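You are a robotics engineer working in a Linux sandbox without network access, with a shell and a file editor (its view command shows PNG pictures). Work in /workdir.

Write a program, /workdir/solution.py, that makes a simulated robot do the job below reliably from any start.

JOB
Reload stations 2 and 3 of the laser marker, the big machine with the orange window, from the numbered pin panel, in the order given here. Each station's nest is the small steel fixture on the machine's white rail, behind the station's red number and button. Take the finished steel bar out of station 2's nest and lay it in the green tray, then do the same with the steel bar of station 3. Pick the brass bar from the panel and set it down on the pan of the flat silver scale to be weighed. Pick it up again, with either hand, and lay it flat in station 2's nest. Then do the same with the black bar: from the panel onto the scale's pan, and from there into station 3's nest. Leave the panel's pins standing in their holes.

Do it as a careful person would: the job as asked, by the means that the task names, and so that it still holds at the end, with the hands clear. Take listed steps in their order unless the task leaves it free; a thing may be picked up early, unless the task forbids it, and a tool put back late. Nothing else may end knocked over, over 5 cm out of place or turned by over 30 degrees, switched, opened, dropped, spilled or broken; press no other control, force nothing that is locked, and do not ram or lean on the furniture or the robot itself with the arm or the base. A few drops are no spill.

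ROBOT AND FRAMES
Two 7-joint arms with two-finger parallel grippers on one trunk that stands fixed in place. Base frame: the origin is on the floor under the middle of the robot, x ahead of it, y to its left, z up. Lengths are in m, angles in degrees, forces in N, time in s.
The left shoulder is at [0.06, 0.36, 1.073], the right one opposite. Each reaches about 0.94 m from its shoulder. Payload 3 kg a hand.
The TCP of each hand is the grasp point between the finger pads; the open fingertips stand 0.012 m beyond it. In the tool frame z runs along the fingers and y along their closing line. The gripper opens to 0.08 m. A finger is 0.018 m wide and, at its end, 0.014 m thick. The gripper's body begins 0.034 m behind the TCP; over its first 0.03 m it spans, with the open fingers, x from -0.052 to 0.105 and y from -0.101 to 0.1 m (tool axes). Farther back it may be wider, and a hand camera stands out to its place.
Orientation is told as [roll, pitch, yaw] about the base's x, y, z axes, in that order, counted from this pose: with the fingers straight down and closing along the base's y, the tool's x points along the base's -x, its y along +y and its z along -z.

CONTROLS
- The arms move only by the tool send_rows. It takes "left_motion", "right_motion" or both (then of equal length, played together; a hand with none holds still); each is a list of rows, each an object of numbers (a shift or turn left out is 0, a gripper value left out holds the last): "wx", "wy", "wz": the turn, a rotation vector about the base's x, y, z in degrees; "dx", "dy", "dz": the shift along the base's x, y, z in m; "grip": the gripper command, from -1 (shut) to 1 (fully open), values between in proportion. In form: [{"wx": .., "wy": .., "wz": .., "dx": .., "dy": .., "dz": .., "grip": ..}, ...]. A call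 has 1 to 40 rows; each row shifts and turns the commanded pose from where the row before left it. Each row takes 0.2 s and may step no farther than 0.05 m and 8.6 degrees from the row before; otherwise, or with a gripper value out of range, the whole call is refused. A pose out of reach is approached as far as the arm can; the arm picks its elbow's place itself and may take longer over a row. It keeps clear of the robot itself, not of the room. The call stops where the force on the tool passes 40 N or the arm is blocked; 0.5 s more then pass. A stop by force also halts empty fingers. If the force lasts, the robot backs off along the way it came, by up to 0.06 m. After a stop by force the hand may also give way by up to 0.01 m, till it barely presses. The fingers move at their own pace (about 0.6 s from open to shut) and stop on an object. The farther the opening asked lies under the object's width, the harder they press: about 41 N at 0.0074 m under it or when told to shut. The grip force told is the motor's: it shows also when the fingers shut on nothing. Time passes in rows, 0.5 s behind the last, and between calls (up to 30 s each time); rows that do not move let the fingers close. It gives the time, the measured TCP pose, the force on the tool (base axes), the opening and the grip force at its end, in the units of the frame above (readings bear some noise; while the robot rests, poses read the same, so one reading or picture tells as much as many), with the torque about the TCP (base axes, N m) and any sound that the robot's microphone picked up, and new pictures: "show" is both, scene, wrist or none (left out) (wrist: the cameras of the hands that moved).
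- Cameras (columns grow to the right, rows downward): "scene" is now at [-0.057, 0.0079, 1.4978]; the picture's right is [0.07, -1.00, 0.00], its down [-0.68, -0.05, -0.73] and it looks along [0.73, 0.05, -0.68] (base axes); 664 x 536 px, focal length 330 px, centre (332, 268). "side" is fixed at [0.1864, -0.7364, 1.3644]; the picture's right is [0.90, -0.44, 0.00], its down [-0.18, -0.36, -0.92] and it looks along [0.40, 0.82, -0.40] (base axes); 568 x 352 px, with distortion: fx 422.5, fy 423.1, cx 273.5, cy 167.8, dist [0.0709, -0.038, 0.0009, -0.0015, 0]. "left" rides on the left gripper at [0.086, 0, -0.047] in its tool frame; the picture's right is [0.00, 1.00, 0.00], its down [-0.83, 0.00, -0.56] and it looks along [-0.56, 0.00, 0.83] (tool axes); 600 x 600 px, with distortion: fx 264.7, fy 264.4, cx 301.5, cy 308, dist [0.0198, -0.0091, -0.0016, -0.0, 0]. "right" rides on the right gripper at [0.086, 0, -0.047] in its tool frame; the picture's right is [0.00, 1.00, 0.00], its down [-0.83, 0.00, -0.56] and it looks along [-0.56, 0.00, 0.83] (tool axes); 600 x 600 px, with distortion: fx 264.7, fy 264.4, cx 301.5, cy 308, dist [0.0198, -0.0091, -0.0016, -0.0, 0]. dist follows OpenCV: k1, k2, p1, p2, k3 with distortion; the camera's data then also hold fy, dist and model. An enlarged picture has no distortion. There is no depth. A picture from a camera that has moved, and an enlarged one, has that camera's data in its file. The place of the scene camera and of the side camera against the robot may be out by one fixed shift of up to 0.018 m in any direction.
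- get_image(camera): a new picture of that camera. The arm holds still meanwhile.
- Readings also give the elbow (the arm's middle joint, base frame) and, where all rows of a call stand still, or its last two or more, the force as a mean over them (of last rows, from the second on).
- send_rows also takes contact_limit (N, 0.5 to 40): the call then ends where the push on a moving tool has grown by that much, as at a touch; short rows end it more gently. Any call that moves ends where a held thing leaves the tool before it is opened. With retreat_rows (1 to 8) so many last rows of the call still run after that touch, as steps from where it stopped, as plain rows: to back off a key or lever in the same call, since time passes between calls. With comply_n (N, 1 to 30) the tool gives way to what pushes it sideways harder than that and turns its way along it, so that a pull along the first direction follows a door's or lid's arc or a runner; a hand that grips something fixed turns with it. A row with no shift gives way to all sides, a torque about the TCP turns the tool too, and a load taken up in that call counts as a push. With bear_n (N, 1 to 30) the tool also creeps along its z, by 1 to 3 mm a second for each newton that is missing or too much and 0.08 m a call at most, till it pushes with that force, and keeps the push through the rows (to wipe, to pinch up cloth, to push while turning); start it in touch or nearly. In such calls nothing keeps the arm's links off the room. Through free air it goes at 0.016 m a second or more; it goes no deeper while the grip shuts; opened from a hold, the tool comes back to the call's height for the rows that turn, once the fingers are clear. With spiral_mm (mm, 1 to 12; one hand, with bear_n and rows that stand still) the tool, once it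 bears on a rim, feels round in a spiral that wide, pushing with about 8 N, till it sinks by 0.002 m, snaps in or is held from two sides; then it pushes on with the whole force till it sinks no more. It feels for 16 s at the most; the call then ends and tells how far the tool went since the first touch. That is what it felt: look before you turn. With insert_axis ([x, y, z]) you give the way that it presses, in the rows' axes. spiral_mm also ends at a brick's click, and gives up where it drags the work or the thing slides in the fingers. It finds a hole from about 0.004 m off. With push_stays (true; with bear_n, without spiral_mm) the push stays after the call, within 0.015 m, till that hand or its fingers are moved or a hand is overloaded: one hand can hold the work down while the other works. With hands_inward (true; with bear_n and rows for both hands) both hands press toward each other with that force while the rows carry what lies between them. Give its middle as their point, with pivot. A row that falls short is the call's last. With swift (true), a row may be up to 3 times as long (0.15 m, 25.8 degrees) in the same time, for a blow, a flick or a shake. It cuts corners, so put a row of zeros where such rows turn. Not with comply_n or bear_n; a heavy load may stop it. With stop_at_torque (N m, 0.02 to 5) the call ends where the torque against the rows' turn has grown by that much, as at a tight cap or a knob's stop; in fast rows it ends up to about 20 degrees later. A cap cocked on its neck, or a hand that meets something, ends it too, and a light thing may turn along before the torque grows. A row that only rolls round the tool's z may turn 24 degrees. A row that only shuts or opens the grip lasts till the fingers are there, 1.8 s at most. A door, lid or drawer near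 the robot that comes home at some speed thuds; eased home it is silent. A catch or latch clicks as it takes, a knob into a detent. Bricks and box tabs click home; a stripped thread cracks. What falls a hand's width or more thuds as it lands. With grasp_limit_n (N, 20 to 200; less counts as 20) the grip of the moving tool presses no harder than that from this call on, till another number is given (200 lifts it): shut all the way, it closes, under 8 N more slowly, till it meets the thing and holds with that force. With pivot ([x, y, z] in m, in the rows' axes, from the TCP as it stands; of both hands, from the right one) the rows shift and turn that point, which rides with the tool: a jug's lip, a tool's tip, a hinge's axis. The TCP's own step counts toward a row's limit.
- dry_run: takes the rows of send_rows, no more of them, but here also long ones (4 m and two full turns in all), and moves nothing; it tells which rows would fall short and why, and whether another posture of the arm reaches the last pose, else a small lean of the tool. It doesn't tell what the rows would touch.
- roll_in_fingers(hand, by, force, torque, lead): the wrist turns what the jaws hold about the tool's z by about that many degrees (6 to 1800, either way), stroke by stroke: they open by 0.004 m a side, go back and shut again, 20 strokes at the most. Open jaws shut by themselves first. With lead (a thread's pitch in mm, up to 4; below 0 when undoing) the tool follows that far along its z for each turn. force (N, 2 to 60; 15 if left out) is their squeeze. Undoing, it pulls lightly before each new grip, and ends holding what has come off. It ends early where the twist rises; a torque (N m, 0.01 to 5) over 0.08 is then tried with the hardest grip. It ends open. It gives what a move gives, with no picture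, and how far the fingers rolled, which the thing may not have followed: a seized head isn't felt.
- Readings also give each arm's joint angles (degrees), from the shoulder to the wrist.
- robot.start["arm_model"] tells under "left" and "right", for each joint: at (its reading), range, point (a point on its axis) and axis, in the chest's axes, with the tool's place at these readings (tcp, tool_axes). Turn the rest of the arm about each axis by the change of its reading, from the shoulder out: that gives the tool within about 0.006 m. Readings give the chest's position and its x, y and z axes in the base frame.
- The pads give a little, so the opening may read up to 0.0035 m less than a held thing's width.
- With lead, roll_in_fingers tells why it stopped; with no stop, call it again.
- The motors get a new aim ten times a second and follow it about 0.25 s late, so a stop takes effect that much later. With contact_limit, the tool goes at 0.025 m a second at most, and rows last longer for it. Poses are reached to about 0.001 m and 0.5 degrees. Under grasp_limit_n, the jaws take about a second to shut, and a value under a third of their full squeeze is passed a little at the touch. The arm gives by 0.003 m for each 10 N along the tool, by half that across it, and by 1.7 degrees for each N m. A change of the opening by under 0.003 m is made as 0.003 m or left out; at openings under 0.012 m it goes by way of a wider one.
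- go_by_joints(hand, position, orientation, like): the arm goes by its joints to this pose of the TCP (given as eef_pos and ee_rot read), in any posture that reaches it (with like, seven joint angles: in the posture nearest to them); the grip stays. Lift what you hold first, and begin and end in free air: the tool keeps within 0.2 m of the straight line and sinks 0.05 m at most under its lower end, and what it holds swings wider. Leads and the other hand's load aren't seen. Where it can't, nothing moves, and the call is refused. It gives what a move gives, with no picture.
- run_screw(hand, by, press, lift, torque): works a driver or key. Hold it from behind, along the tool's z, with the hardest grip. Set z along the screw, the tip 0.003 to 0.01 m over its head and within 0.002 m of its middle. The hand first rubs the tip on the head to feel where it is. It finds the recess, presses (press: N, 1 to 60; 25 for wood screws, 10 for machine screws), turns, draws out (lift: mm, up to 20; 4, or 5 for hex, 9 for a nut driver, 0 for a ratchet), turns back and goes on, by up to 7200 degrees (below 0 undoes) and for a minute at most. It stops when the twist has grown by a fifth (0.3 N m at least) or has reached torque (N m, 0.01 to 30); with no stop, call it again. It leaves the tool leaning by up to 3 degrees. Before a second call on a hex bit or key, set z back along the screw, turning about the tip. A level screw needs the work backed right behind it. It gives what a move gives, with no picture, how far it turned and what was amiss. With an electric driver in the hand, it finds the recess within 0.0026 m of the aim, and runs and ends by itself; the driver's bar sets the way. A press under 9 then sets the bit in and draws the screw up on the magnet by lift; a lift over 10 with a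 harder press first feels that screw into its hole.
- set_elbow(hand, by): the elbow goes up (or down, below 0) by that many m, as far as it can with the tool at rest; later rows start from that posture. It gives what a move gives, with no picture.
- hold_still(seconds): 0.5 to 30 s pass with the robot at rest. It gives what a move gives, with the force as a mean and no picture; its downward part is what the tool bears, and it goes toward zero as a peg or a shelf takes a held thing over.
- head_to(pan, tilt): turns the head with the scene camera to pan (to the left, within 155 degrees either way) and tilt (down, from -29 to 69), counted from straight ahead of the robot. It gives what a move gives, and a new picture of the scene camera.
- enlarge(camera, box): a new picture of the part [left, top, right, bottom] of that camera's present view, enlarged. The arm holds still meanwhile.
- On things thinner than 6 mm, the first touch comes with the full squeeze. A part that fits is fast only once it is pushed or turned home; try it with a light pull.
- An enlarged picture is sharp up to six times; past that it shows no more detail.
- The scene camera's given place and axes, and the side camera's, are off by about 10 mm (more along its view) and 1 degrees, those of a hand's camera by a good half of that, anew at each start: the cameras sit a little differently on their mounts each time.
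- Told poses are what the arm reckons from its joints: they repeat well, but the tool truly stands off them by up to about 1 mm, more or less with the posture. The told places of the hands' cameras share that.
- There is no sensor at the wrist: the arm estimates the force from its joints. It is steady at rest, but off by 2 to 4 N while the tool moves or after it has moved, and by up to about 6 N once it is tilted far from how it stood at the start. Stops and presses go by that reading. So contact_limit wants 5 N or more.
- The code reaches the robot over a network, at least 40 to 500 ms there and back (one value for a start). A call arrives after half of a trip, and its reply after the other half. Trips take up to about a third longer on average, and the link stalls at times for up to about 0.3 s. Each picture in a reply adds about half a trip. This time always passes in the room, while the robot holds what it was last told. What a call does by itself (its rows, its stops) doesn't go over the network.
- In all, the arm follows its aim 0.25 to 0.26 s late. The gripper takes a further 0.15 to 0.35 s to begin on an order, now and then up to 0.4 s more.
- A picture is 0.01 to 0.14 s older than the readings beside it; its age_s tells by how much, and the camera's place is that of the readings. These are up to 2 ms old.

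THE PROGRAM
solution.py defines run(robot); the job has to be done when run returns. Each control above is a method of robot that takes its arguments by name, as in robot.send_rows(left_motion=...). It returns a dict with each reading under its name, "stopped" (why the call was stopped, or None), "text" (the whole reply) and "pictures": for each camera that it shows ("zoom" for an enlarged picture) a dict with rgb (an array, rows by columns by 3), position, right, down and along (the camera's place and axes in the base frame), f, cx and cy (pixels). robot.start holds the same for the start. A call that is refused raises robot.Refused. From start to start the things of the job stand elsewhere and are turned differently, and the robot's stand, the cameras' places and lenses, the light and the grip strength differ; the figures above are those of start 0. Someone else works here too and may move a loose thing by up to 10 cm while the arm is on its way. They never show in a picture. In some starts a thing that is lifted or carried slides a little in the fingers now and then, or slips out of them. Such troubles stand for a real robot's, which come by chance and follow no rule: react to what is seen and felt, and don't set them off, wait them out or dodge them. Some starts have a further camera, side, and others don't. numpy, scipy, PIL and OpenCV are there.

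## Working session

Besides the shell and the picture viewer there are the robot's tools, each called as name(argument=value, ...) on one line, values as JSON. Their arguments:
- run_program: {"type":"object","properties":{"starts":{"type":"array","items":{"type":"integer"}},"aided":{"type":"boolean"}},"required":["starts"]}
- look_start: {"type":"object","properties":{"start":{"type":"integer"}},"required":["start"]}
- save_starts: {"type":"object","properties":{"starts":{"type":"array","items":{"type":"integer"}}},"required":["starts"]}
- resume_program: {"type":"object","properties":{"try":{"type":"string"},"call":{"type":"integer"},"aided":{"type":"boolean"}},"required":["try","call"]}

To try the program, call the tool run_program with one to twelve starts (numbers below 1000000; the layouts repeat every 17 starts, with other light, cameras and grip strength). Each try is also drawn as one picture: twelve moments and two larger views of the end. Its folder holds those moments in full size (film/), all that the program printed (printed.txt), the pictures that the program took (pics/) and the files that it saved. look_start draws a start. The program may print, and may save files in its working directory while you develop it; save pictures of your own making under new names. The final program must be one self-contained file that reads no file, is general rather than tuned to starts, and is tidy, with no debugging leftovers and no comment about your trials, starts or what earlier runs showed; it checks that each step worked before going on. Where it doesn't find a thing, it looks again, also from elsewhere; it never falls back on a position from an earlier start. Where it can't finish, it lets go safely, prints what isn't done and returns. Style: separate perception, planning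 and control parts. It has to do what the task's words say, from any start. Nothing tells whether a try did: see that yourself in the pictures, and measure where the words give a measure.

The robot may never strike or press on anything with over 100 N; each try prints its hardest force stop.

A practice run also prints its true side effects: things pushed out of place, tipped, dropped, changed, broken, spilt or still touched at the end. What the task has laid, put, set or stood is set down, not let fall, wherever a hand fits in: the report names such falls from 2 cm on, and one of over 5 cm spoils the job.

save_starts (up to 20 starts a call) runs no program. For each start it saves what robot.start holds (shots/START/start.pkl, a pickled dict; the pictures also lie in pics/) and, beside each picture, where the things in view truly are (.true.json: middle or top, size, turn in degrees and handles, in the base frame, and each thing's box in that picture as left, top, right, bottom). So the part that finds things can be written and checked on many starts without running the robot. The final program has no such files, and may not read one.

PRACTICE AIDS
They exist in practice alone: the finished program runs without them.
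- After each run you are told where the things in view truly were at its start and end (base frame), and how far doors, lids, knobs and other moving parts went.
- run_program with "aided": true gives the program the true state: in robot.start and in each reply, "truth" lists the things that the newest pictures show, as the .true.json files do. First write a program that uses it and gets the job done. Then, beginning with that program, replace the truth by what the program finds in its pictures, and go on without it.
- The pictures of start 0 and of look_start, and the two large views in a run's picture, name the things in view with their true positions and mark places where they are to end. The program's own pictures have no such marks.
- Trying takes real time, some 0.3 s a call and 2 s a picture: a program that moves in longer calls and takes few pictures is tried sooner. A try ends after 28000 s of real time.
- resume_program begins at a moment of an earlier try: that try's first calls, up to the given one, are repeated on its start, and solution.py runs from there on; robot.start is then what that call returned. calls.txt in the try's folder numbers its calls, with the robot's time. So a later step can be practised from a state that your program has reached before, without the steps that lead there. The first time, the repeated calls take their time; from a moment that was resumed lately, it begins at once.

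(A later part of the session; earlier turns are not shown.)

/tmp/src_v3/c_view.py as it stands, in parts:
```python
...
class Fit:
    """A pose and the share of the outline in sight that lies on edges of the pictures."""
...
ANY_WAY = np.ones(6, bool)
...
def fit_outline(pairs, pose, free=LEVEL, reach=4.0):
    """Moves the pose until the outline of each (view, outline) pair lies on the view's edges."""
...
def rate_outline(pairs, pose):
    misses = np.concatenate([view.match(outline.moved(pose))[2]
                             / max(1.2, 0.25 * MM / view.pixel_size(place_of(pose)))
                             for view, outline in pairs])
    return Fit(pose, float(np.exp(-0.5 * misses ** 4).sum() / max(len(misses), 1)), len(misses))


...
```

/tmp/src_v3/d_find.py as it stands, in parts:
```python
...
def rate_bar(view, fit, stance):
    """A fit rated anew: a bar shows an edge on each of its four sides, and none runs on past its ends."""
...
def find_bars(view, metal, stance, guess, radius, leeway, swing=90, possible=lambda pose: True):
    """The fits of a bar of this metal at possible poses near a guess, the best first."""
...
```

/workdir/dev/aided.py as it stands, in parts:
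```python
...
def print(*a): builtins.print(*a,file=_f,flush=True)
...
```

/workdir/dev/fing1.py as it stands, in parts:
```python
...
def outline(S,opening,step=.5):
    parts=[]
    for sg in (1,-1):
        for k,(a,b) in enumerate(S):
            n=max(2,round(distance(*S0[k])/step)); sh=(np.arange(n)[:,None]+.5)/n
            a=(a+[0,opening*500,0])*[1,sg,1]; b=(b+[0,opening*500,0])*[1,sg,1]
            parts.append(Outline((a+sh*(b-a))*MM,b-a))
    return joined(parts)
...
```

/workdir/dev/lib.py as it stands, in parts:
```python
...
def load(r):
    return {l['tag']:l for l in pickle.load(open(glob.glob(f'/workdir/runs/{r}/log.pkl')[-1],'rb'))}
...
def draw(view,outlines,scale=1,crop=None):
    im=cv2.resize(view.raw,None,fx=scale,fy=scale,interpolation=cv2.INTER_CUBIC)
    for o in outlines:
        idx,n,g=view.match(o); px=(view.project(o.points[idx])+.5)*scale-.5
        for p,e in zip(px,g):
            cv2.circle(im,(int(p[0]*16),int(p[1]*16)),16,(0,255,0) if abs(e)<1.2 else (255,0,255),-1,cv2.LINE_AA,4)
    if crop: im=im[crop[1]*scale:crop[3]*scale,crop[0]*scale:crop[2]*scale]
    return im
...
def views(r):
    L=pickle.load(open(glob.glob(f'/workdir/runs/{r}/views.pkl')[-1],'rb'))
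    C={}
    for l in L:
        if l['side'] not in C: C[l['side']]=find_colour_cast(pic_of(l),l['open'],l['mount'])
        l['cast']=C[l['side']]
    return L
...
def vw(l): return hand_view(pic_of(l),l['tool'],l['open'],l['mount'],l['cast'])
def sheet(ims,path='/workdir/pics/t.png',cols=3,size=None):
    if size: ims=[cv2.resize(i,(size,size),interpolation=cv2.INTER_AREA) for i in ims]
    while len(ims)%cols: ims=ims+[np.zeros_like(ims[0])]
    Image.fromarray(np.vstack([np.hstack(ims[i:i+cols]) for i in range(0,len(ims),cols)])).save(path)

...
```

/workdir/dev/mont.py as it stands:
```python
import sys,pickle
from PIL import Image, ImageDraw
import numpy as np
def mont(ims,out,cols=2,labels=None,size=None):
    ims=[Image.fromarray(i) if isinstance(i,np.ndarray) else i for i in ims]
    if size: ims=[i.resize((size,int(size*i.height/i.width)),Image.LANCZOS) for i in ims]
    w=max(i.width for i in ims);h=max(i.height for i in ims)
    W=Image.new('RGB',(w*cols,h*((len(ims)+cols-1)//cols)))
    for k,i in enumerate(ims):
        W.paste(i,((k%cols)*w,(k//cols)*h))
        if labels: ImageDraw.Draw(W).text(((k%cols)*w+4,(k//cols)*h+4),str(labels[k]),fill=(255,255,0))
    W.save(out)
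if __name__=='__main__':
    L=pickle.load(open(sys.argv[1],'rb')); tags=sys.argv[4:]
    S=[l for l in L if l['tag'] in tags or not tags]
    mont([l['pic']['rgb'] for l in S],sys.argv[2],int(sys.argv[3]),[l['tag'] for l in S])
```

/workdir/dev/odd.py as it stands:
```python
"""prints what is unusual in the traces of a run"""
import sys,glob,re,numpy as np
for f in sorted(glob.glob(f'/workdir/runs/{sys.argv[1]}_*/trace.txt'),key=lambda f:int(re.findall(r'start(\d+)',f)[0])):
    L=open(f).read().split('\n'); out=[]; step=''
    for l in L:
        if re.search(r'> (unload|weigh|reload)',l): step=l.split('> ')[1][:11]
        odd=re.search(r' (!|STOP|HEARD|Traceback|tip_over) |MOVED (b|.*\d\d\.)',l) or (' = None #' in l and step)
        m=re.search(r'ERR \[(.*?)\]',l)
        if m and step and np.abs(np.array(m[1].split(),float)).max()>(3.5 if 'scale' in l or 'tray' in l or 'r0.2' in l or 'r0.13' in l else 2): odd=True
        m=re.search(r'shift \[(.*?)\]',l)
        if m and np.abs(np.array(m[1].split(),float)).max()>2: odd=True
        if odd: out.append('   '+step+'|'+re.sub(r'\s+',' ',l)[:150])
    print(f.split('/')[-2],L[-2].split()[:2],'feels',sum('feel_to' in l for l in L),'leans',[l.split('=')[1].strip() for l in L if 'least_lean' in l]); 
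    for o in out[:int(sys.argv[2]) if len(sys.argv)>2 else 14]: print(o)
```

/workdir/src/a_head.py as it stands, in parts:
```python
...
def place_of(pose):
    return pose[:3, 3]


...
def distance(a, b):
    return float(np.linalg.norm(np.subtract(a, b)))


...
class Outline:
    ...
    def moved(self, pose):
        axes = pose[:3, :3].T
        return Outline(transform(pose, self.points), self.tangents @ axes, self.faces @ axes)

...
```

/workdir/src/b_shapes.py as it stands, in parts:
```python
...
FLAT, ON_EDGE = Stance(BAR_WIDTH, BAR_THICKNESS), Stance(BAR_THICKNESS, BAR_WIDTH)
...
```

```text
truly, parts that move: station three button flap turns from 0 (shut) to 115 (open) degrees: -0 at the start, -0 to -0 on the way, -0 at the end; station three start button slides from 0 (shut) to 4 (open) mm: -0 at the start, -0 to -0 on the way, -0 at the end; station three upper jaw slides from 0 (shut) to 4 (open) mm: -0 at the start, -0 to -0 on the way, -0 at the end; station two button flap turns from 0 (shut) to 115 (open) degrees: -0 at the start, -0 to -0 on the way, -0 at the end; station two upper jaw slides from 0 (shut) to 4 (open) mm: -0 at the start, -0 to -0 on the way, -0 at the end; station two lower jaw slides from 0 (shut) to 4 (open) mm: -0 at the start, -0 to -0 on the way, -0 at the end; station two start button slides from 0 (shut) to 4 (open) mm: -0 at the start, -0 to -0 on the way, -0 at the end; station two swivel head turns from 0 (shut) to 180 (open) degrees: 0 at the start, 0 to 0 on the way, 0 at the end

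start 34: the program ran to its end; ended at 361 s after 222 calls; force stops 0; side effects: none; picture: runs/021_start34/film.png
truly, at the start (base frame, m): steel bar middle [0.858, -0.231, 0.921], turned 135.0 degrees; done tray top [0.358, 0.052, 0.879], turned 135.0 degrees; steel bar middle [0.681, -0.408, 0.921], turned 135.0 degrees; brass bar middle [0.722, 0.318, 0.965], turned 135.0 degrees; parts scale pan top [0.537, 0.121, 0.894], turned -135.0 degrees; station two nest top [0.858, -0.231, 0.918], turned 135.0 degrees; black aluminium bar middle [0.672, 0.368, 0.965], turned 135.0 degrees; station three nest top [0.681, -0.408, 0.918], turned 135.0 degrees; locating pin middle [0.646, 0.357, 0.963], turned 135.0 degrees; locating pin middle [0.661, 0.342, 0.963], turned 135.0 degrees; locating pin middle [0.696, 0.307, 0.963], turned 135.0 degrees; locating pin middle [0.683, 0.394, 0.963], turned 135.0 degrees; locating pin middle [0.711, 0.292, 0.963], turned 135.0 degrees; locating pin middle [0.698, 0.379, 0.963], turned 135.0 degrees; parts scale tare button middle [0.424, 0.156, 0.894], slid to -0.0 (shut 0.0, open 0.002); parts scale middle [0.524, 0.134, 0.885], turned -135.0 degrees
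truly, at the end (base frame, m): steel bar middle [0.335, 0.079, 0.882], turned 135.0 degrees; done tray top [0.358, 0.052, 0.879], turned 135.0 degrees; steel bar middle [0.381, 0.028, 0.882], turned 133.0 degrees; brass bar middle [0.858, -0.23, 0.921], turned 135.0 degrees; parts scale pan top [0.537, 0.121, 0.894], turned -135.0 degrees; station two nest top [0.858, -0.231, 0.918], turned 135.0 degrees; black aluminium bar middle [0.683, -0.407, 0.921], turned 135.0 degrees; station three nest top [0.681, -0.408, 0.918], turned 135.0 degrees; station three button flap middle [0.613, -0.353, 0.893], turned to -0.0 degrees (shut 0.0, open 115.0); station three start button middle [0.618, -0.358, 0.891], slid to -0.0 (shut 0.0, open 0.004); locating pin middle [0.646, 0.357, 0.963], turned 135.0 degrees; locating pin middle [0.661, 0.342, 0.963], turned 135.0 degrees; locating pin middle [0.683, 0.394, 0.963], turned 135.0 degrees; locating pin middle [0.698, 0.379, 0.963], turned 135.0 degrees; station three upper jaw middle [0.732, -0.459, 0.931], slid to -0.0 (shut 0.0, open 0.004); station four button flap middle [0.436, -0.529, 0.893], turned to -0.0 degrees (shut 0.0, open 115.0)
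truly, parts that move: parts scale tare button slides from 0 (shut) to 2 (open) mm: -0 at the start, -0 to -0 on the way, -0 at the end; station three button flap turns from 0 (shut) to 115 (open) degrees: -0 at the start, -0 to -0 on the way, -0 at the end; station three start button slides from 0 (shut) to 4 (open) mm: -0 at the start, -0 to -0 on the way, -0 at the end; station three upper jaw slides from 0 (shut) to 4 (open) mm: -0 at the start, -0 to -0 on the way, -0 at the end; station four button flap turns from 0 (shut) to 115 (open) degrees: -0 at the start, -0 to -0 on the way, -0 at the end; station two upper jaw slides from 0 (shut) to 4 (open) mm: -0 at the start, -0 to -0 on the way, -0 at the end; station two lower jaw slides from 0 (shut) to 4 (open) mm: -0 at the start, -0 to -0 on the way, -0 at the end; station two start button slides from 0 (shut) to 4 (open) mm: -0 at the start, -0 to -0 on the way, -0 at the end

start 35: the program ran to its end; ended at 348 s after 228 calls; force stops 0; side effects: none; picture: runs/021_start35/film.png
truly, at the start (base frame, m): steel bar middle [0.858, -0.231, 0.921], turned 135.0 degrees; done tray top [0.364, 0.046, 0.879], turned 135.0 degrees; steel bar middle [0.681, -0.408, 0.921], turned 135.0 degrees; brass bar middle [0.722, 0.318, 0.965], turned 135.0 degrees; parts scale pan top [0.543, 0.115, 0.894], turned -135.0 degrees; station two nest top [0.858, -0.231, 0.918], turned 135.0 degrees; black aluminium bar middle [0.672, 0.368, 0.965], turned 135.0 degrees; station three nest top [0.681, -0.408, 0.918], turned 135.0 degrees; locating pin middle [0.646, 0.357, 0.963], turned 135.0 degrees; locating pin middle [0.661, 0.342, 0.963], turned 135.0 degrees; locating pin middle [0.696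, 0.307, 0.963], turned 135.0 degrees; locating pin middle [0.711, 0.292, 0.963], turned 135.0 degrees; locating pin middle [0.683, 0.394, 0.963], turned 135.0 degrees; locating pin middle [0.698, 0.379, 0.963], turned 135.0 degrees; locating pin middle [0.733, 0.344, 0.963], turned 135.0 degrees; locating pin middle [0.747, 0.256, 0.963], turned 135.0 degrees
truly, at the end (base frame, m): steel bar middle [0.341, 0.071, 0.882], turned 135.0 degrees; done tray top [0.363, 0.046, 0.879], turned 135.0 degrees; steel bar middle [0.39, 0.021, 0.882], turned 131.0 degrees; brass bar middle [0.857, -0.231, 0.921], turned 135.0 degrees; parts scale pan top [0.543, 0.115, 0.894], turned -135.0 degrees; station two nest top [0.858, -0.231, 0.918], turned 135.0 degrees; black aluminium bar middle [0.681, -0.408, 0.921], turned 135.0 degrees; station three nest top [0.681, -0.408, 0.918], turned 135.0 degrees; station three button flap middle [0.613, -0.353, 0.893], turned to -0.0 degrees (shut 0.0, open 115.0); station three start button middle [0.618, -0.358, 0.891], slid to -0.0 (shut 0.0, open 0.004); locating pin middle [0.646, 0.357, 0.963], turned 135.0 degrees; locating pin middle [0.661, 0.342, 0.963], turned 135.0 degrees; locating pin middle [0.683, 0.394, 0.963], turned 135.0 degrees; locating pin middle [0.698, 0.379, 0.963], turned 135.0 degrees; station three upper jaw middle [0.732, -0.459, 0.931], slid to -0.0 (shut 0.0, open 0.004); station four button flap middle [0.436, -0.529, 0.893], turned to -0.0 degrees (shut 0.0, open 115.0)
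truly, parts that move: station three button flap turns from 0 (shut) to 115 (open) degrees: -0 at the start, -0 to -0 on the way, -0 at the end; station three start button slides from 0 (shut) to 4 (open) mm: -0 at the start, -0 to -0 on the way, -0 at the end; station three upper jaw slides from 0 (shut) to 4 (open) mm: -0 at the start, -0 to -0 on the way, -0 at the end; station four button flap turns from 0 (shut) to 115 (open) degrees: -0 at the start, -0 to -0 on the way, -0 at the end; station two upper jaw slides from 0 (shut) to 4 (open) mm: -0 at the start, -0 to -0 on the way, -0 at the end; station two lower jaw slides from 0 (shut) to 4 (open) mm: -0 at the start, -0 to -0 on the way, -0 at the end; station two start button slides from 0 (shut) to 4 (open) mm: -0 at the start, -0 to -0 on the way, -0 at the end; station two button flap turns from 0 (shut) to 115 (open) degrees: -0 at the start, -0 to -0 on the way, -0 at the end

start 36: the program ran to its end; ended at 509 s after 350 calls; force stops 0; side effects: none; picture: runs/021_start36/film.png
truly, at the start (base frame, m): steel bar middle [0.858, -0.231, 0.921], turned 135.0 degrees; done tray top [0.373, 0.037, 0.88], turned 135.0 degrees; steel bar middle [0.681, -0.408, 0.921], turned 135.0 degrees; brass bar middle [0.722, 0.318, 0.965], turned 135.0 degrees; parts scale pan top [0.551, 0.106, 0.894], turned -135.0 degrees; station two nest top [0.858, -0.231, 0.918], turned 135.0 degrees; black aluminium bar middle [0.672, 0.368, 0.965], turned 135.0 degrees; station three nest top [0.681, -0.408, 0.918], turned 135.0 degrees; locating pin middle [0.696, 0.307, 0.963], turned 135.0 degrees; locating pin middle [0.711, 0.292, 0.963], turned 135.0 degrees; locating pin middle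 [0.661, 0.342, 0.963], turned 135.0 degrees; locating pin middle [0.646, 0.357, 0.963], turned 135.0 degrees; locating pin middle [0.747, 0.256, 0.963], turned 135.0 degrees; locating pin middle [0.762, 0.241, 0.963], turned 135.0 degrees; locating pin middle [0.733, 0.344, 0.963], turned 135.0 degrees; locating pin middle [0.748, 0.329, 0.963], turned 135.0 degrees
truly, at the end (base frame, m): steel bar middle [0.348, 0.063, 0.883], turned 132.0 degrees; done tray top [0.373, 0.038, 0.88], turned 135.0 degrees; steel bar middle [0.399, 0.012, 0.883], turned 135.0 degrees; brass bar middle [0.859, -0.23, 0.921], turned 135.0 degrees; parts scale pan top [0.551, 0.106, 0.894], turned -135.0 degrees; station two nest top [0.858, -0.231, 0.918], turned 135.0 degrees; black aluminium bar middle [0.681, -0.409, 0.921], turned 135.0 degrees; station three nest top [0.681, -0.408, 0.918], turned 135.0 degrees; station three button flap middle [0.613, -0.353, 0.893], turned to -0.0 degrees (shut 0.0, open 115.0); station three start button middle [0.618, -0.358, 0.891], slid to -0.0 (shut 0.0, open 0.004); locating pin middle [0.646, 0.357, 0.963], turned 135.0 degrees; locating pin middle [0.661, 0.342, 0.963], turned 135.0 degrees; locating pin middle [0.683, 0.394, 0.963], turned 135.0 degrees; locating pin middle [0.698, 0.379, 0.963], turned 135.0 degrees; station three upper jaw middle [0.732, -0.459, 0.931], slid to -0.0 (shut 0.0, open 0.004); station four button flap middle [0.436, -0.529, 0.893], turned to -0.0 degrees (shut 0.0, open 115.0)
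truly, parts that move: station three button flap turns from 0 (shut) to 115 (open) degrees: -0 at the start, -0 to -0 on the way, -0 at the end; station three start button slides from 0 (shut) to 4 (open) mm: -0 at the start, -0 to -0 on the way, -0 at the end; station three upper jaw slides from 0 (shut) to 4 (open) mm: -0 at the start, -0 to -0 on the way, -0 at the end; station four button flap turns from 0 (shut) to 115 (open) degrees: -0 at the start, -0 to -0 on the way, -0 at the end; station two upper jaw slides from 0 (shut) to 4 (open) mm: -0 at the start, -0 to -0 on the way, -0 at the end; station two lower jaw slides from 0 (shut) to 4 (open) mm: -0 at the start, -0 to -0 on the way, -0 at the end; station two start button slides from 0 (shut) to 4 (open) mm: -0 at the start, -0 to -0 on the way, -0 at the end; station two button flap turns from 0 (shut) to 115 (open) degrees: -0 at the start, -0 to -0 on the way, -0 at the end

start 37: the program ran to its end; ended at 296 s after 220 calls; force stops 0; side effects: none; picture: runs/021_start37/film.png
truly, at the start (base frame, m): steel bar middle [0.858, -0.16, 0.921], turned 135.0 degrees; done tray top [0.36, 0.121, 0.879], turned 135.0 degrees; steel bar middle [0.681, -0.337, 0.921], turned 135.0 degrees; brass bar middle [0.722, 0.388, 0.965], turned 135.0 degrees; parts scale pan top [0.539, 0.19, 0.894], turned -135.0 degrees; station two nest top [0.858, -0.16, 0.918], turned 135.0 degrees; black aluminium bar middle [0.672, 0.439, 0.965], turned 135.0 degrees; station three nest top [0.681, -0.337, 0.918], turned 135.0 degrees; locating pin middle [0.661, 0.413, 0.963], turned 135.0 degrees; locating pin middle [0.646, 0.428, 0.963], turned 135.0 degrees; locating pin middle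 [0.696, 0.378, 0.963], turned 135.0 degrees; locating pin middle [0.711, 0.362, 0.963], turned 135.0 degrees; locating pin middle [0.747, 0.327, 0.963], turned 135.0 degrees; locating pin middle [0.698, 0.45, 0.963], turned 135.0 degrees; locating pin middle [0.683, 0.465, 0.963], turned 135.0 degrees; locating pin middle [0.733, 0.415, 0.963], turned 135.0 degrees
truly, at the end (base frame, m): steel bar middle [0.337, 0.148, 0.882], turned 134.0 degrees; done tray top [0.36, 0.121, 0.879], turned 135.0 degrees; steel bar middle [0.385, 0.097, 0.882], turned 134.0 degrees; brass bar middle [0.858, -0.161, 0.921], turned 135.0 degrees; parts scale pan top [0.539, 0.19, 0.894], turned -135.0 degrees; station two nest top [0.858, -0.16, 0.918], turned 135.0 degrees; black aluminium bar middle [0.681, -0.337, 0.921], turned 135.0 degrees; station three nest top [0.681, -0.337, 0.918], turned 135.0 degrees; station three button flap middle [0.613, -0.282, 0.893], turned to -0.0 degrees (shut 0.0, open 115.0); station three start button middle [0.618, -0.287, 0.891], slid to -0.0 (shut 0.0, open 0.004); locating pin middle [0.646, 0.428, 0.963], turned 135.0 degrees; locating pin middle [0.661, 0.413, 0.963], turned 135.0 degrees; station four button flap middle [0.436, -0.459, 0.893], turned to -0.0 degrees (shut 0.0, open 115.0); station four start button middle [0.441, -0.464, 0.891], slid to -0.0 (shut 0.0, open 0.004); locating pin middle [0.683, 0.465, 0.963], turned 135.0 degrees; station three upper jaw middle [0.732, -0.388, 0.931], slid to -0.0 (shut 0.0, open 0.004)
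truly, parts that move: parts scale tare button slides from 0 (shut) to 2 (open) mm: -0 at the start, -0 to -0 on the way, -0 at the end; station three upper jaw slides from 0 (shut) to 4 (open) mm: -0 at the start, -0 to -0 on the way, -0 at the end; station three button flap turns from 0 (shut) to 115 (open) degrees: -0 at the start, -0 to -0 on the way, -0 at the end; station three start button slides from 0 (shut) to 4 (open) mm: -0 at the start, -0 to -0 on the way, -0 at the end; station four button flap turns from 0 (shut) to 115 (open) degrees: -0 at the start, -0 to -0 on the way, -0 at the end; station four start button slides from 0 (shut) to 4 (open) mm: -0 at the start, -0 to -0 on the way, -0 at the end; station two upper jaw slides from 0 (shut) to 4 (open) mm: -0 at the start, -0 to -0 on the way, -0 at the end; station two lower jaw slides from 0 (shut) to 4 (open) mm: -0 at the start, -0 to -0 on the way, -0 at the end

start 38: the program ran to its end; ended at 265 s after 223 calls; force stops 0; side effects: none; picture: runs/021_start38/film.png
truly, at the start (base frame, m): steel bar middle [0.823, -0.196, 0.921], turned 135.0 degrees; done tray top [0.421, -0.031, 0.879], turned 135.0 degrees; steel bar middle [0.646, -0.372, 0.921], turned 135.0 degrees; brass bar middle [0.687, 0.353, 0.965], turned 135.0 degrees; parts scale pan top [0.601, 0.037, 0.894], turned -135.0 degrees; station two nest top [0.823, -0.196, 0.918], turned 135.0 degrees; black aluminium bar middle [0.636, 0.404, 0.965], turned 135.0 degrees; station three nest top [0.646, -0.372, 0.918], turned 135.0 degrees; locating pin middle [0.661, 0.342, 0.963], turned 135.0 degrees; locating pin middle [0.676, 0.327, 0.963], turned 135.0 degrees; locating pin middle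 [0.625, 0.378, 0.963], turned 135.0 degrees; locating pin middle [0.61, 0.393, 0.963], turned 135.0 degrees; locating pin middle [0.711, 0.292, 0.963], turned 135.0 degrees; locating pin middle [0.727, 0.277, 0.963], turned 135.0 degrees; locating pin middle [0.698, 0.379, 0.963], turned 135.0 degrees; locating pin middle [0.713, 0.364, 0.963], turned 135.0 degrees
truly, at the end (base frame, m): steel bar middle [0.397, -0.008, 0.882], turned 136.0 degrees; done tray top [0.421, -0.031, 0.879], turned 135.0 degrees; steel bar middle [0.446, -0.056, 0.882], turned 135.0 degrees; brass bar middle [0.822, -0.195, 0.921], turned 135.0 degrees; parts scale pan top [0.601, 0.037, 0.894], turned -135.0 degrees; station two nest top [0.823, -0.196, 0.918], turned 135.0 degrees; black aluminium bar middle [0.646, -0.372, 0.921], turned 135.0 degrees; station three nest top [0.646, -0.372, 0.918], turned 135.0 degrees; station three button flap middle [0.577, -0.317, 0.893], turned to -0.0 degrees (shut 0.0, open 115.0); station three start button middle [0.583, -0.322, 0.891], slid to -0.0 (shut 0.0, open 0.004); locating pin middle [0.61, 0.393, 0.963], turned 135.0 degrees; locating pin middle [0.625, 0.378, 0.963], turned 135.0 degrees; locating pin middle [0.647, 0.43, 0.963], turned 135.0 degrees; locating pin middle [0.662, 0.415, 0.963], turned 135.0 degrees; station three upper jaw middle [0.697, -0.423, 0.931], slid to -0.0 (shut 0.0, open 0.004); locating pin middle [0.661, 0.342, 0.963], turned 135.0 degrees
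truly, parts that move: station three button flap turns from 0 (shut) to 115 (open) degrees: -0 at the start, -0 to -0 on the way, -0 at the end; station three upper jaw slides from 0 (shut) to 4 (open) mm: -0 at the start, -0 to -0 on the way, -0 at the end; station three start button slides from 0 (shut) to 4 (open) mm: -0 at the start, -0 to -0 on the way, -0 at the end; station two upper jaw slides from 0 (shut) to 4 (open) mm: -0 at the start, -0 to -0 on the way, -0 at the end; station two lower jaw slides from 0 (shut) to 4 (open) mm: -0 at the start, -0 to -0 on the way, -0 at the end; station two start button slides from 0 (shut) to 4 (open) mm: -0 at the start, -0 to -0 on the way, -0 at the end; station two button flap turns from 0 (shut) to 115 (open) degrees: -0 at the start, -0 to -0 on the way, -0 at the end; station two swivel head turns from 0 (shut) to 180 (open) degrees: 0 at the start, 0 to 0 on the way, 0 at the end
```

```bash
cd /workdir; python3 dev/odd.py 021 24
```

```text
021_start27 ['286.2', '220'] feels 12 leans ['8', '0', '0', '0']
021_start28 ['267.8', '222'] feels 12 leans ['8', '0', '0', '0']
021_start29 ['345.3', '273'] feels 15 leans ['16', '0', '0', '0']
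   weigh brass| 127.8 105 STOP stopped in row 8 (left hand): the held thing left the tool; the commanded pose i
   weigh brass| 127.8 105 ! put_on_scale Slipped('the bar slipped out of the fingers')
   weigh brass| 141.2 113 - find_bars = (573.9 206.7 892.8 h48.9) s0.95 n226 #35 r0.02 l0.028 ERR [ 3.3 0.5 -4.2] -0.1 tilt 179 
   reload | 202.3 156 STOP stopped in row 7 (right hand): the held thing left the tool; the commanded pose 
   reload | 202.3 156 ! put_in_nest Slipped('the bar slipped out of the fingers')
   reload | 305.8 238 STOP stopped in row 10 (right hand): the held thing left the tool; the commanded pose
   reload | 305.8 238 ! put_in_nest Slipped('the bar slipped out of the fingers')
021_start30 ['312.9', '232'] feels 12 leans ['0', '0', '0', '0']
021_start31 ['284.6', '241'] feels 12 leans ['16', '0', '0', '0']
   reload | 197.8 176 - find_bars = (857.5 -232.5 920.6 h44.6) s0.82 n226 #63 r0.002 l0.000 ERR [-2.1 0.1 -0.4] -0.4 tilt 0 
021_start32 ['261.6', '221'] feels 12 leans ['16', '0', '0', '0']
021_start33 ['254.0', '223'] feels 12 leans ['8', '0', '0', '0']
   weigh brass| 130.3 118 - find_bars = (599.9 40.8 894.3 h44.8) s0.97 n226 #40 r0.015 l0.002 ERR [ 0.5 0.6 -2.7] 0.8 tilt 1 
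   weigh black| 207.8 183 - find_bars = (599.7 40.0 894.7 h44.6) s0.93 n226 #51 r0.015 l0.002 ERR [ 0.5 1. -2.3] 0.6 tilt 1 
021_start34 ['361.2', '222'] feels 12 leans ['16', '0', '0', '0']
021_start35 ['348.1', '228'] feels 12 leans ['16', '0', '0', '0']
   reload | 196.6 132 MOVED brass bar [13.4 30.4 0. ] 135.0
   reload | 198.6 133 MOVED brass bar [24. 53.7 -1. ] 136.0
   reload | 198.6 134 - find_bars = None #45 r0.02 l0.028 
021_start36 ['508.6', '350'] feels 22 leans ['16', '0', '0', '0']
   reload | 214.4 147 - find_bars = (870.2 -220.0 942.9 h44.4) s0.83 n144 #44 r0.008 l0.006 ERR [-4.1 -0.1 0.9] -0.6 tilt 1 
   reload | 227.7 157 - find_bars = (870.3 -216.5 944.0 h44.7) s0.70 n146 #46 r0.008 l0.006 ERR [-4.4 -0.5 1. ] -0.3 tilt 1 
   reload | 240.5 167 - find_bars = (872.1 -217.0 944.4 h45.1) s0.75 n144 #48 r0.008 l0.006 ERR [-4.9 -0.8 1.4] -0.9 tilt 1 
   reload | 253.9 177 - find_bars = (871.4 -216.2 943.9 h45.0) s0.74 n144 #50 r0.008 l0.006 ERR [-4.8 0.2 0.9] -1.0 tilt 1 
   reload | 266.9 187 - find_bars = (872.0 -217.3 943.9 h44.9) s0.75 n144 #52 r0.008 l0.006 ERR [-5.9 -0.2 0.9] -1.1 tilt 1 
   reload | 279.8 197 - find_bars = (871.5 -216.6 944.2 h44.8) s0.74 n145 #54 r0.008 l0.006 ERR [-5. -0.1 1.2] -1.2 tilt 1 
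   reload | 309.4 215 ! put_in_nest Mishap("the brass bar doesn't go into the nest of station 2")
   reload | 333.0 235 STOP stopped in row 6 (right hand): the held thing left the tool; the commanded pose 
   reload | 333.0 235 ! put_in_nest Slipped('the bar slipped out of the fingers')
   reload | 358.2 252 STOP stopped in row 4 (right hand): the held thing left the tool; the commanded pose 
   reload | 358.2 252 ! put_in_nest Slipped('the bar slipped out of the fingers')
021_start37 ['295.6', '220'] feels 12 leans ['16', '0', '0', '0']
021_start38 ['265.1', '223'] feels 12 leans ['8', '0', '0', '0']
```

```bash
cd /workdir; g(){ cut -c1-7,12-150 | sed 's/  */ /g'; }; grep -A3 -B1 "! put_.*Slipped" runs/021_start29/trace.txt | g; echo; awk '/> reload/{c++} c==1' runs/021_start36/trace.txt | sed -n '1,20p;36,80p' | g
```

```text
 127.8 STOP stopped in row 8 (left hand): the held thing left the tool; the commanded pose i
 127.8 ! put_on_scale Slipped('the bar slipped out of the fingers')
 127.8 > pick left brass(572.1 199.2 1000.0 h44.5) 0
 130.3 - find_bars = (572.5 205.0 893.5 h48.8) s0.95 n226 #34 r0.2 l0.049 ERR [ 1.1 0.3 -3.5] -0.2 tilt 179 cpu6
 141.2 - find_bars = (573.9 206.7 892.8 h48.9) s0.95 n226 #35 r0.02 l0.028 ERR [ 3.3 0.5 -4.2] -0.1 tilt 179 
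--
 202.3 STOP stopped in row 7 (right hand): the held thing left the tool; the commanded pose 
 202.3 ! put_in_nest Slipped('the bar slipped out of the fingers')
 202.3 > pick right brass(715.3 9.8 954.2 h44.7) 16
 204.9 - find_bars = (679.6 46.2 877.4 h45.7) s0.92 n291 #41 r0.2 l0.027 ERR [-0.9 -0.2 -0.6] -0.3 tilt 180 cpu4
 212.6 - find_bars = (679.7 46.6 877.9 h46.1) s0.86 n226 #42 r0.02 l0.028 ERR [-0.4 -0.1 -0.1] 0.1 tilt 180 
--
 305.8 STOP stopped in row 10 (right hand): the held thing left the tool; the commanded pose
 305.8 ! put_in_nest Slipped('the bar slipped out of the fingers')
 305.8 > pick right black(639.5 -128.3 956.8 h44.9) 0
 308.2 - find_bars = (636.5 -87.8 878.1 h44.8) s0.91 n291 #54 r0.2 l0.028 ERR [-0.9 -0.2 0.1] -0.2 tilt 0 cpu4
 315.5 - find_bars = (636.3 -88.2 878.0 h44.7) s0.90 n226 #55 r0.02 l0.028 ERR [-1.3 -0.3 0. ] -0.3 tilt 0 

 185.6 > reload 
 185.6 > pick right brass(551.3 103.6 895.8 h45.2) 16
 190.2 - find_bars = (551.2 104.9 895.8 h44.7) s0.83 n226 #41 r0.2 l0.000 ERR [ 0.1 -0.2 -1.2] -0.3 tilt 1 
 195.6 - find_bars = (551.2 104.0 896.3 h44.9) s0.86 n226 #42 r0.02 l0.028 ERR [-0.5 -0.8 -0.7] -0.1 tilt 1 
 195.6 > grasp right brass(551.5 105.0 895.9 h45.0) (551.5 105.0 898.9 h-135.0) 0.013 ERR [ 0.3 -0.3 -1.1] -0.0 tilt 1
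 202.1 - come_down = None miss [ 0. -0. 0.7] 0.20 goal (551.5 105.0 912.9 h-135.0) 
 205.8 - feel_to = True (551.4 104.9 908.7 h-134.9) tips 894.7 
 207.2 > put_in_nest right brass(551.5 105.0 895.9 h45.0)
 214.4 - find_nest = (857.8 -230.9 920.4 h45.0) #43 ERR [-0.1 0.2 -0.6] -0.0 tilt None 
 214.4 - find_bars = (870.2 -220.0 942.9 h44.4) s0.83 n144 #44 r0.008 l0.006 ERR [-4.1 -0.1 0.9] -0.6 tilt 1 
 220.6 - come_down = None miss [-0.6 -0.5 0.9] 0.30 goal (860.7 -228.0 932.3 h-134.6) 
 223.3 - feel_to = True (861.4 -229.2 937.8 h-134.8) tips 923.7 
 227.7 - find_nest = (858.0 -230.9 920.5 h44.9) #45 ERR [ 0.1 0. -0.5] -0.1 tilt None 
 227.7 - find_bars = (870.3 -216.5 944.0 h44.7) s0.70 n146 #46 r0.008 l0.006 ERR [-4.4 -0.5 1. ] -0.3 tilt 1 
 233.9 - come_down = None miss [-0.6 0.3 -0.2] 0.46 goal (861.7 -227.1 931.9 h-134.5) 
 236.2 - feel_to = True (861.3 -227.8 937.9 h-134.7) tips 923.8 
 240.5 - find_nest = (857.9 -231.1 920.4 h44.9) #47 ERR [-0.1 -0. -0.6] -0.1 tilt None 
 240.5 - find_bars = (872.1 -217.0 944.4 h45.1) s0.75 n144 #48 r0.008 l0.006 ERR [-4.9 -0.8 1.4] -0.9 tilt 1 
 247.2 - come_down = None miss [-0.4 0.3 -0.1] 0.33 goal (861.1 -226.7 931.8 h-134.5) 
 249.5 - feel_to = True (861.2 -226.9 938.2 h-134.7) tips 924.2 
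 306.5 - find_bars = (543.0 94.3 896.5 h46.3) s0.89 n226 #56 r0.015 l0.002 ERR [ 0.9 -0.5 -0.5] 0.3 tilt 1 
 309.4 - find_scale = (551.5 104.3 892.8 h44.4) #57 ERR [-0.8 -1.6 -1.2] -0.6 tilt None 
 309.4 ! put_in_nest Mishap("the brass bar doesn't go into the nest of station 2")
 309.4 > pick right brass(543.0 94.3 896.5 h46.3) 16
 311.8 - find_bars = (542.5 93.5 896.5 h46.4) s0.86 n226 #58 r0.2 l0.000 ERR [-0. -0.7 -0.5] 0.4 tilt 1 
 316.9 - find_bars = (542.7 93.9 896.3 h46.2) s0.91 n226 #59 r0.02 l0.028 ERR [ 0.4 -0.5 -0.7] 0.2 tilt 1 
 316.9 > grasp right brass(542.7 93.9 896.3 h46.2) (542.7 93.9 899.3 h-133.8) 0.013 ERR [ 0.4 -0.5 -0.7] 0.2 tilt 1
 324.1 - come_down = None miss [-0.6 0.1 0.6] 0.23 goal (542.7 93.9 913.4 h-133.8) 
 327.6 - feel_to = True (542.1 94.3 908.7 h-133.9) tips 894.7 
 329.1 > put_in_nest right brass(542.7 93.9 896.3 h46.2)
 333.0 STOP stopped in row 6 (right hand): the held thing left the tool; the commanded pose 
 333.0 ! put_in_nest Slipped('the bar slipped out of the fingers')
 333.0 > pick right brass(690.7 -46.7 953.6 h45.8) 16
 336.3 - find_bars = (653.6 -13.0 876.3 h73.6) s0.97 n226 #60 r0.2 l0.027 ERR [-0.3 0.3 -1.7] -0.4 tilt 0 cpu4
 345.1 - find_bars = (654.2 -11.9 876.3 h74.2) s0.82 n226 #61 r0.02 l0.028 ERR [ 0.9 0.6 -1.7] 0.2 tilt 0 
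 345.1 > grasp right brass(653.8 -12.5 876.7 h73.8) (653.8 -12.5 879.7 h-106.2) 0.013 ERR [ 0.2 0.5 -1.3] -0.2 tilt 0
 351.7 - come_down = None miss [ 0.4 -0.2 -1.1] 0.33 goal (653.8 -12.5 893.7 h-106.2) 
 354.7 - feel_to = True (654.6 -12.2 891.0 h-106.4) tips 877.0 
 356.2 > put_in_nest right brass(653.8 -12.5 876.7 h73.8)
 358.2 STOP stopped in row 4 (right hand): the held thing left the tool; the commanded pose 
 358.2 ! put_in_nest Slipped('the bar slipped out of the fingers')
 358.2 > pick right brass(653.3 -12.5 952.8 h73.8) 16
 363.0 - find_bars = (657.3 -14.2 875.8 h71.8) s0.88 n291 #62 r0.2 l0.027 ERR [ 0.1 -1.8 -2.2] -0.2 tilt 0 cpu4
 371.6 - find_bars = (656.1 -12.8 877.1 h72.3) s0.84 n226 #63 r0.02 l0.028 ERR [ 0.2 0.1 -0.9] 0.3 tilt 0 
 371.6 > grasp right brass(656.1 -12.8 877.1 h72.3) (656.1 -12.8 880.1 h-107.7) 0.013 ERR [ 0.2 0.1 -0.9] 0.3 tilt 0
 378.7 - come_down = None miss [-0.3 -0.2 -0.7] 0.38 goal (656.1 -12.8 894.1 h-107.7) 
 382.2 - feel_to = True (656.9 -13.3 889.9 h-108.0) tips 875.9 
 383.4 > put_in_nest right brass(656.1 -12.8 877.1 h72.3)
 389.9 - find_nest = (858.1 -230.9 920.1 h45.0) #64 ERR [ 0.1 -0. -0.9] -0.0 tilt None 
 389.9 - find_bars = (870.9 -216.5 942.1 h44.7) s0.84 n146 #65 r0.008 l0.006 ERR [-0.4 -0.3 -0.9] -0.3 tilt 0 
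 395.9 - come_down = None miss [ 0.5 -0.2 0.3] 0.23 goal (858.2 -230.8 932.8 h-135.0) 
 399.8 - feel_to = True (859.2 -230.7 933.1 h-135.1) tips 919.1 
 402.9 - find_nest = (857.8 -231.2 920.1 h44.9) #66 ERR [-0.3 -0. -0.9] -0.1 tilt None 
 402.9 - find_bars = (859.2 -230.1 920.1 h44.9) s0.83 n226 #67 r0.002 l0.000 ERR [ 0.1 -0.2 -0.9] -0.1 tilt 0 
 402.9 > weigh black 3
 409.7 - least_lean left (773.9 267.1 963.5 h45.1) = 0 
 409.7 > pick left black(773.9 267.1 963.5 h45.1) 0
 413.7 - find_bars = (669.7 368.4 963.5 h45.5) s0.85 n291 #68 r0.2 l0.000 ERR [-1.3 2. -1.5] 0.5 tilt 0 
 420.3 - find_bars = (672.1 367.8 963.9 h45.2) s0.92 n226 #69 r0.02 l0.028 ERR [-0. -0.2 -1.1] 0.2 tilt 0 
 420.3 > grasp left black(671.6 367.4 965.4 h45.2) (671.6 367.4 968.4 h-134.8) 0.013 ERR [-0.7 -0.2 0.4] 0.2 tilt 0
 425.3 - come_down = None miss [-0.8 0.4 -0.6] 0.34 goal (671.6 367.4 980.4 h-134.8) 
 429.3 - feel_to = True (671.5 367.3 974.4 h-135.1) tips 962.4 
 431.0 > put_on_scale left black(671.6 367.4 965.4 h45.2)
 435.3 - find_scale = (552.1 104.8 892.7 h45.6) #70 ERR [-0.1 -1.7 -1.3] 0.6 tilt None 
 446.0 - feel_to = True (552.9 104.9 906.2 h-134.8) tips 894.2 
```

```bash
cd /workdir; export OMP_NUM_THREADS=1 OPENBLAS_NUM_THREADS=1; cat > dev/t31.py <<'E'
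import sys
from lib import *
L=views(sys.argv[1]); ims=[]
C=[c for c in pickle.load(open(f'/workdir/runs/{sys.argv[1]}/finds.pkl','rb')) if c[0]=='find_bars']
for n in map(int,sys.argv[2:]):
    v=vw(L[n]); c=[c for c in C if c[1]==n][0]; a=c[2]; st=FLAT if a[1]=='FLAT' else ON_EDGE
    fits=find_bars(v,a[0],st,*a[2:],**c[3])
    t=min([t for t in L[n]['truth'] if t['name'].endswith(' bar')],key=lambda t:distance(t['centre'],place_of(a[2])))
    print(n,'guess err',(place_of(a[2])-t['centre'])@M*1e3)
    seen=[]
    for f in fits:
        e=(place_of(f.pose)-t['centre'])@M*1e3
        if all(distance(e,s)>.5 for s in seen): seen.append(e); print('   ',e,'%.2f'%f.support,'raw %.2f'%rate_outline([(v,st.outline)],f.pose).support)
    ims+=[v.raw,draw(v,[st.outline.moved(fits[0].pose)]) if fits else v.raw]
sheet(ims,cols=2 if len(ims)<=2 else 4,size=600 if len(ims)<=2 else 480)
E
python3 dev/t31.py 021_start36 44 46
```

```text
44 guess err [0.18 0.01 1.78]
    [-4.06 -0.14  0.87] 0.83 raw 0.86
    [-5.61 -0.53  1.23] 0.70 raw 0.63
    [ 0.73  0.14 -1.62] 0.67 raw 0.72
    [ 0.45 -0.3  -1.48] 0.58 raw 0.61
    [-3.79 -2.86  0.88] 0.57 raw 0.50
    [-6.75 -0.17 -0.93] 0.56 raw 0.49
46 guess err [-3.23 -0.5   0.53]
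    [-4.39 -0.53  1.04] 0.70 raw 0.75
```

View /workdir/pics/t.png

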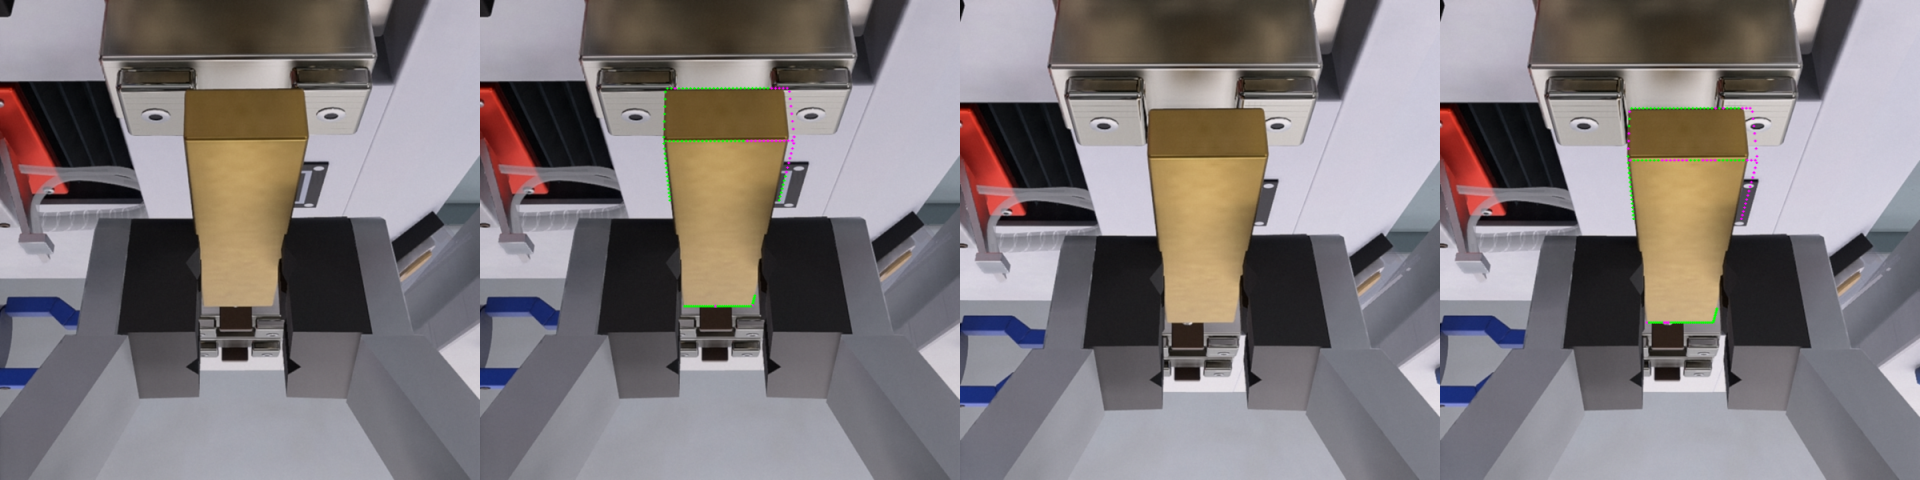

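```bash
cd /workdir; export OMP_NUM_THREADS=1 OPENBLAS_NUM_THREADS=1; cat > dev/t32.py <<'E'
import sys
from lib import *
import os
cache='/workdir/dev/held.pkl'
H=pickle.load(open(cache,'rb')) if os.path.exists(cache) else {}
for d in sorted(glob.glob('/workdir/runs/0*/finds.pkl')):
    r=d.split('/')[-2]
    if r in H or int(r[:3])<13: continue
    H[r]=[]; L=views(r)
    for c in pickle.load(open(d,'rb')):
        if c[0] in('find_bars','find_bar') and L[c[1]]['load'] is not None and len(c[2])>3 and c[2][3]==0.008 and L[c[1]]['truth']:
            H[r].append((c[1],L[c[1]],c[2][0],L[c[1]]['tool']@L[c[1]]['load']))
pickle.dump(H,open(cache,'wb'))
def variants(v,metal,guess):
    fits=find_bars(v,metal,FLAT,guess,0.008,0.006,swing=0)
    a=fits[0] if fits else Fit(guess,0,0)
    re=[rate_bar(v,fit_outline([(v,FLAT.outline)],p,ANY_WAY),FLAT) for p in [f.pose for f in fits]+[guess]]
    b=max(re,key=lambda f:f.support)
    return a,b
E=[]
for r in H:
  for n,l,metal,guess in H[r]:
    t=min([t for t in l['truth'] if t['name'].endswith(' bar')],key=lambda t:distance(t['centre'],place_of(guess)))
    out=variants(vw(l),metal,guess); err=lambda p:(place_of(p)-t['centre'])@M*1e3
    e=[err(guess)]+[err(f.pose) for f in out]; E.append(e)
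    if np.abs(e).max()>1.9: print(r,n,metal,t['tilt'],'guess',e[0].round(1),*['| %s s%.2f p%.1f'%(x.round(1),f.support,np.degrees(f.pose[2,0])) for x,f in zip(e[1:],out)])
E=np.array(E); print(len(E)); print(E.mean(0)); print(np.median(abs(E),0)); print(abs(E).max(0))
E
time python3 dev/t32.py
```

```text
014_start21 41 brass 1 guess [ 0.1 -0.4  0.8] | [ 0.3  0.4 -0.7] s0.92 p0.4 | [ 2.   0.3 -1.8] s0.92 p1.3
020_start16 74 black 1 guess [ 0.8 -0.3 -0. ] | [ 1.5  0.3 -2. ] s0.86 p0.1 | [-0.   0.1 -0.6] s0.92 p-1.0
021_start36 44 brass 1 guess [0.2 0.  1.8] | [-4.1 -0.1  0.9] s0.83 p0.3 | [-1.4 -0.2 -0.1] s0.89 p1.1
021_start36 46 brass 1 guess [-3.2 -0.5  0.5] | [-4.4 -0.5  1. ] s0.70 p-0.5 | [-1.1 -0.6 -0.2] s0.67 p0.4
021_start36 48 brass 1 guess [-4.8 -0.8  1.3] | [-4.9 -0.8  1.4] s0.75 p-0.4 | [-2.2 -0.8  0.3] s0.87 p0.4
021_start36 50 brass 1 guess [-4.7  0.2  0.8] | [-4.8  0.2  0.9] s0.74 p-0.1 | [-6.1  0.2  1.4] s0.73 p-0.5
021_start36 52 brass 1 guess [-5.3 -0.2  0.6] | [-5.9 -0.2  0.9] s0.75 p-0.4 | [-3.  -0.2 -0.2] s0.85 p0.5
021_start36 54 brass 1 guess [-4.9 -0.1  1.2] | [-5.  -0.1  1.2] s0.74 p-0.3 | [-5.6 -0.1  1.4] s0.74 p-0.5
54
[[-0.5   0.03  0.55]
 [-0.39  0.01 -0.49]
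 [-0.41 -0.01 -0.39]]
[[0.33 0.43 0.52]
 [0.37 0.29 0.73]
 [0.66 0.29 0.58]]
[[5.29 1.54 1.78]
 [5.88 1.02 1.99]
 [6.05 0.92 1.78]]
real	0m39.523s
user	0m37.072s
sys	0m1.563s
```

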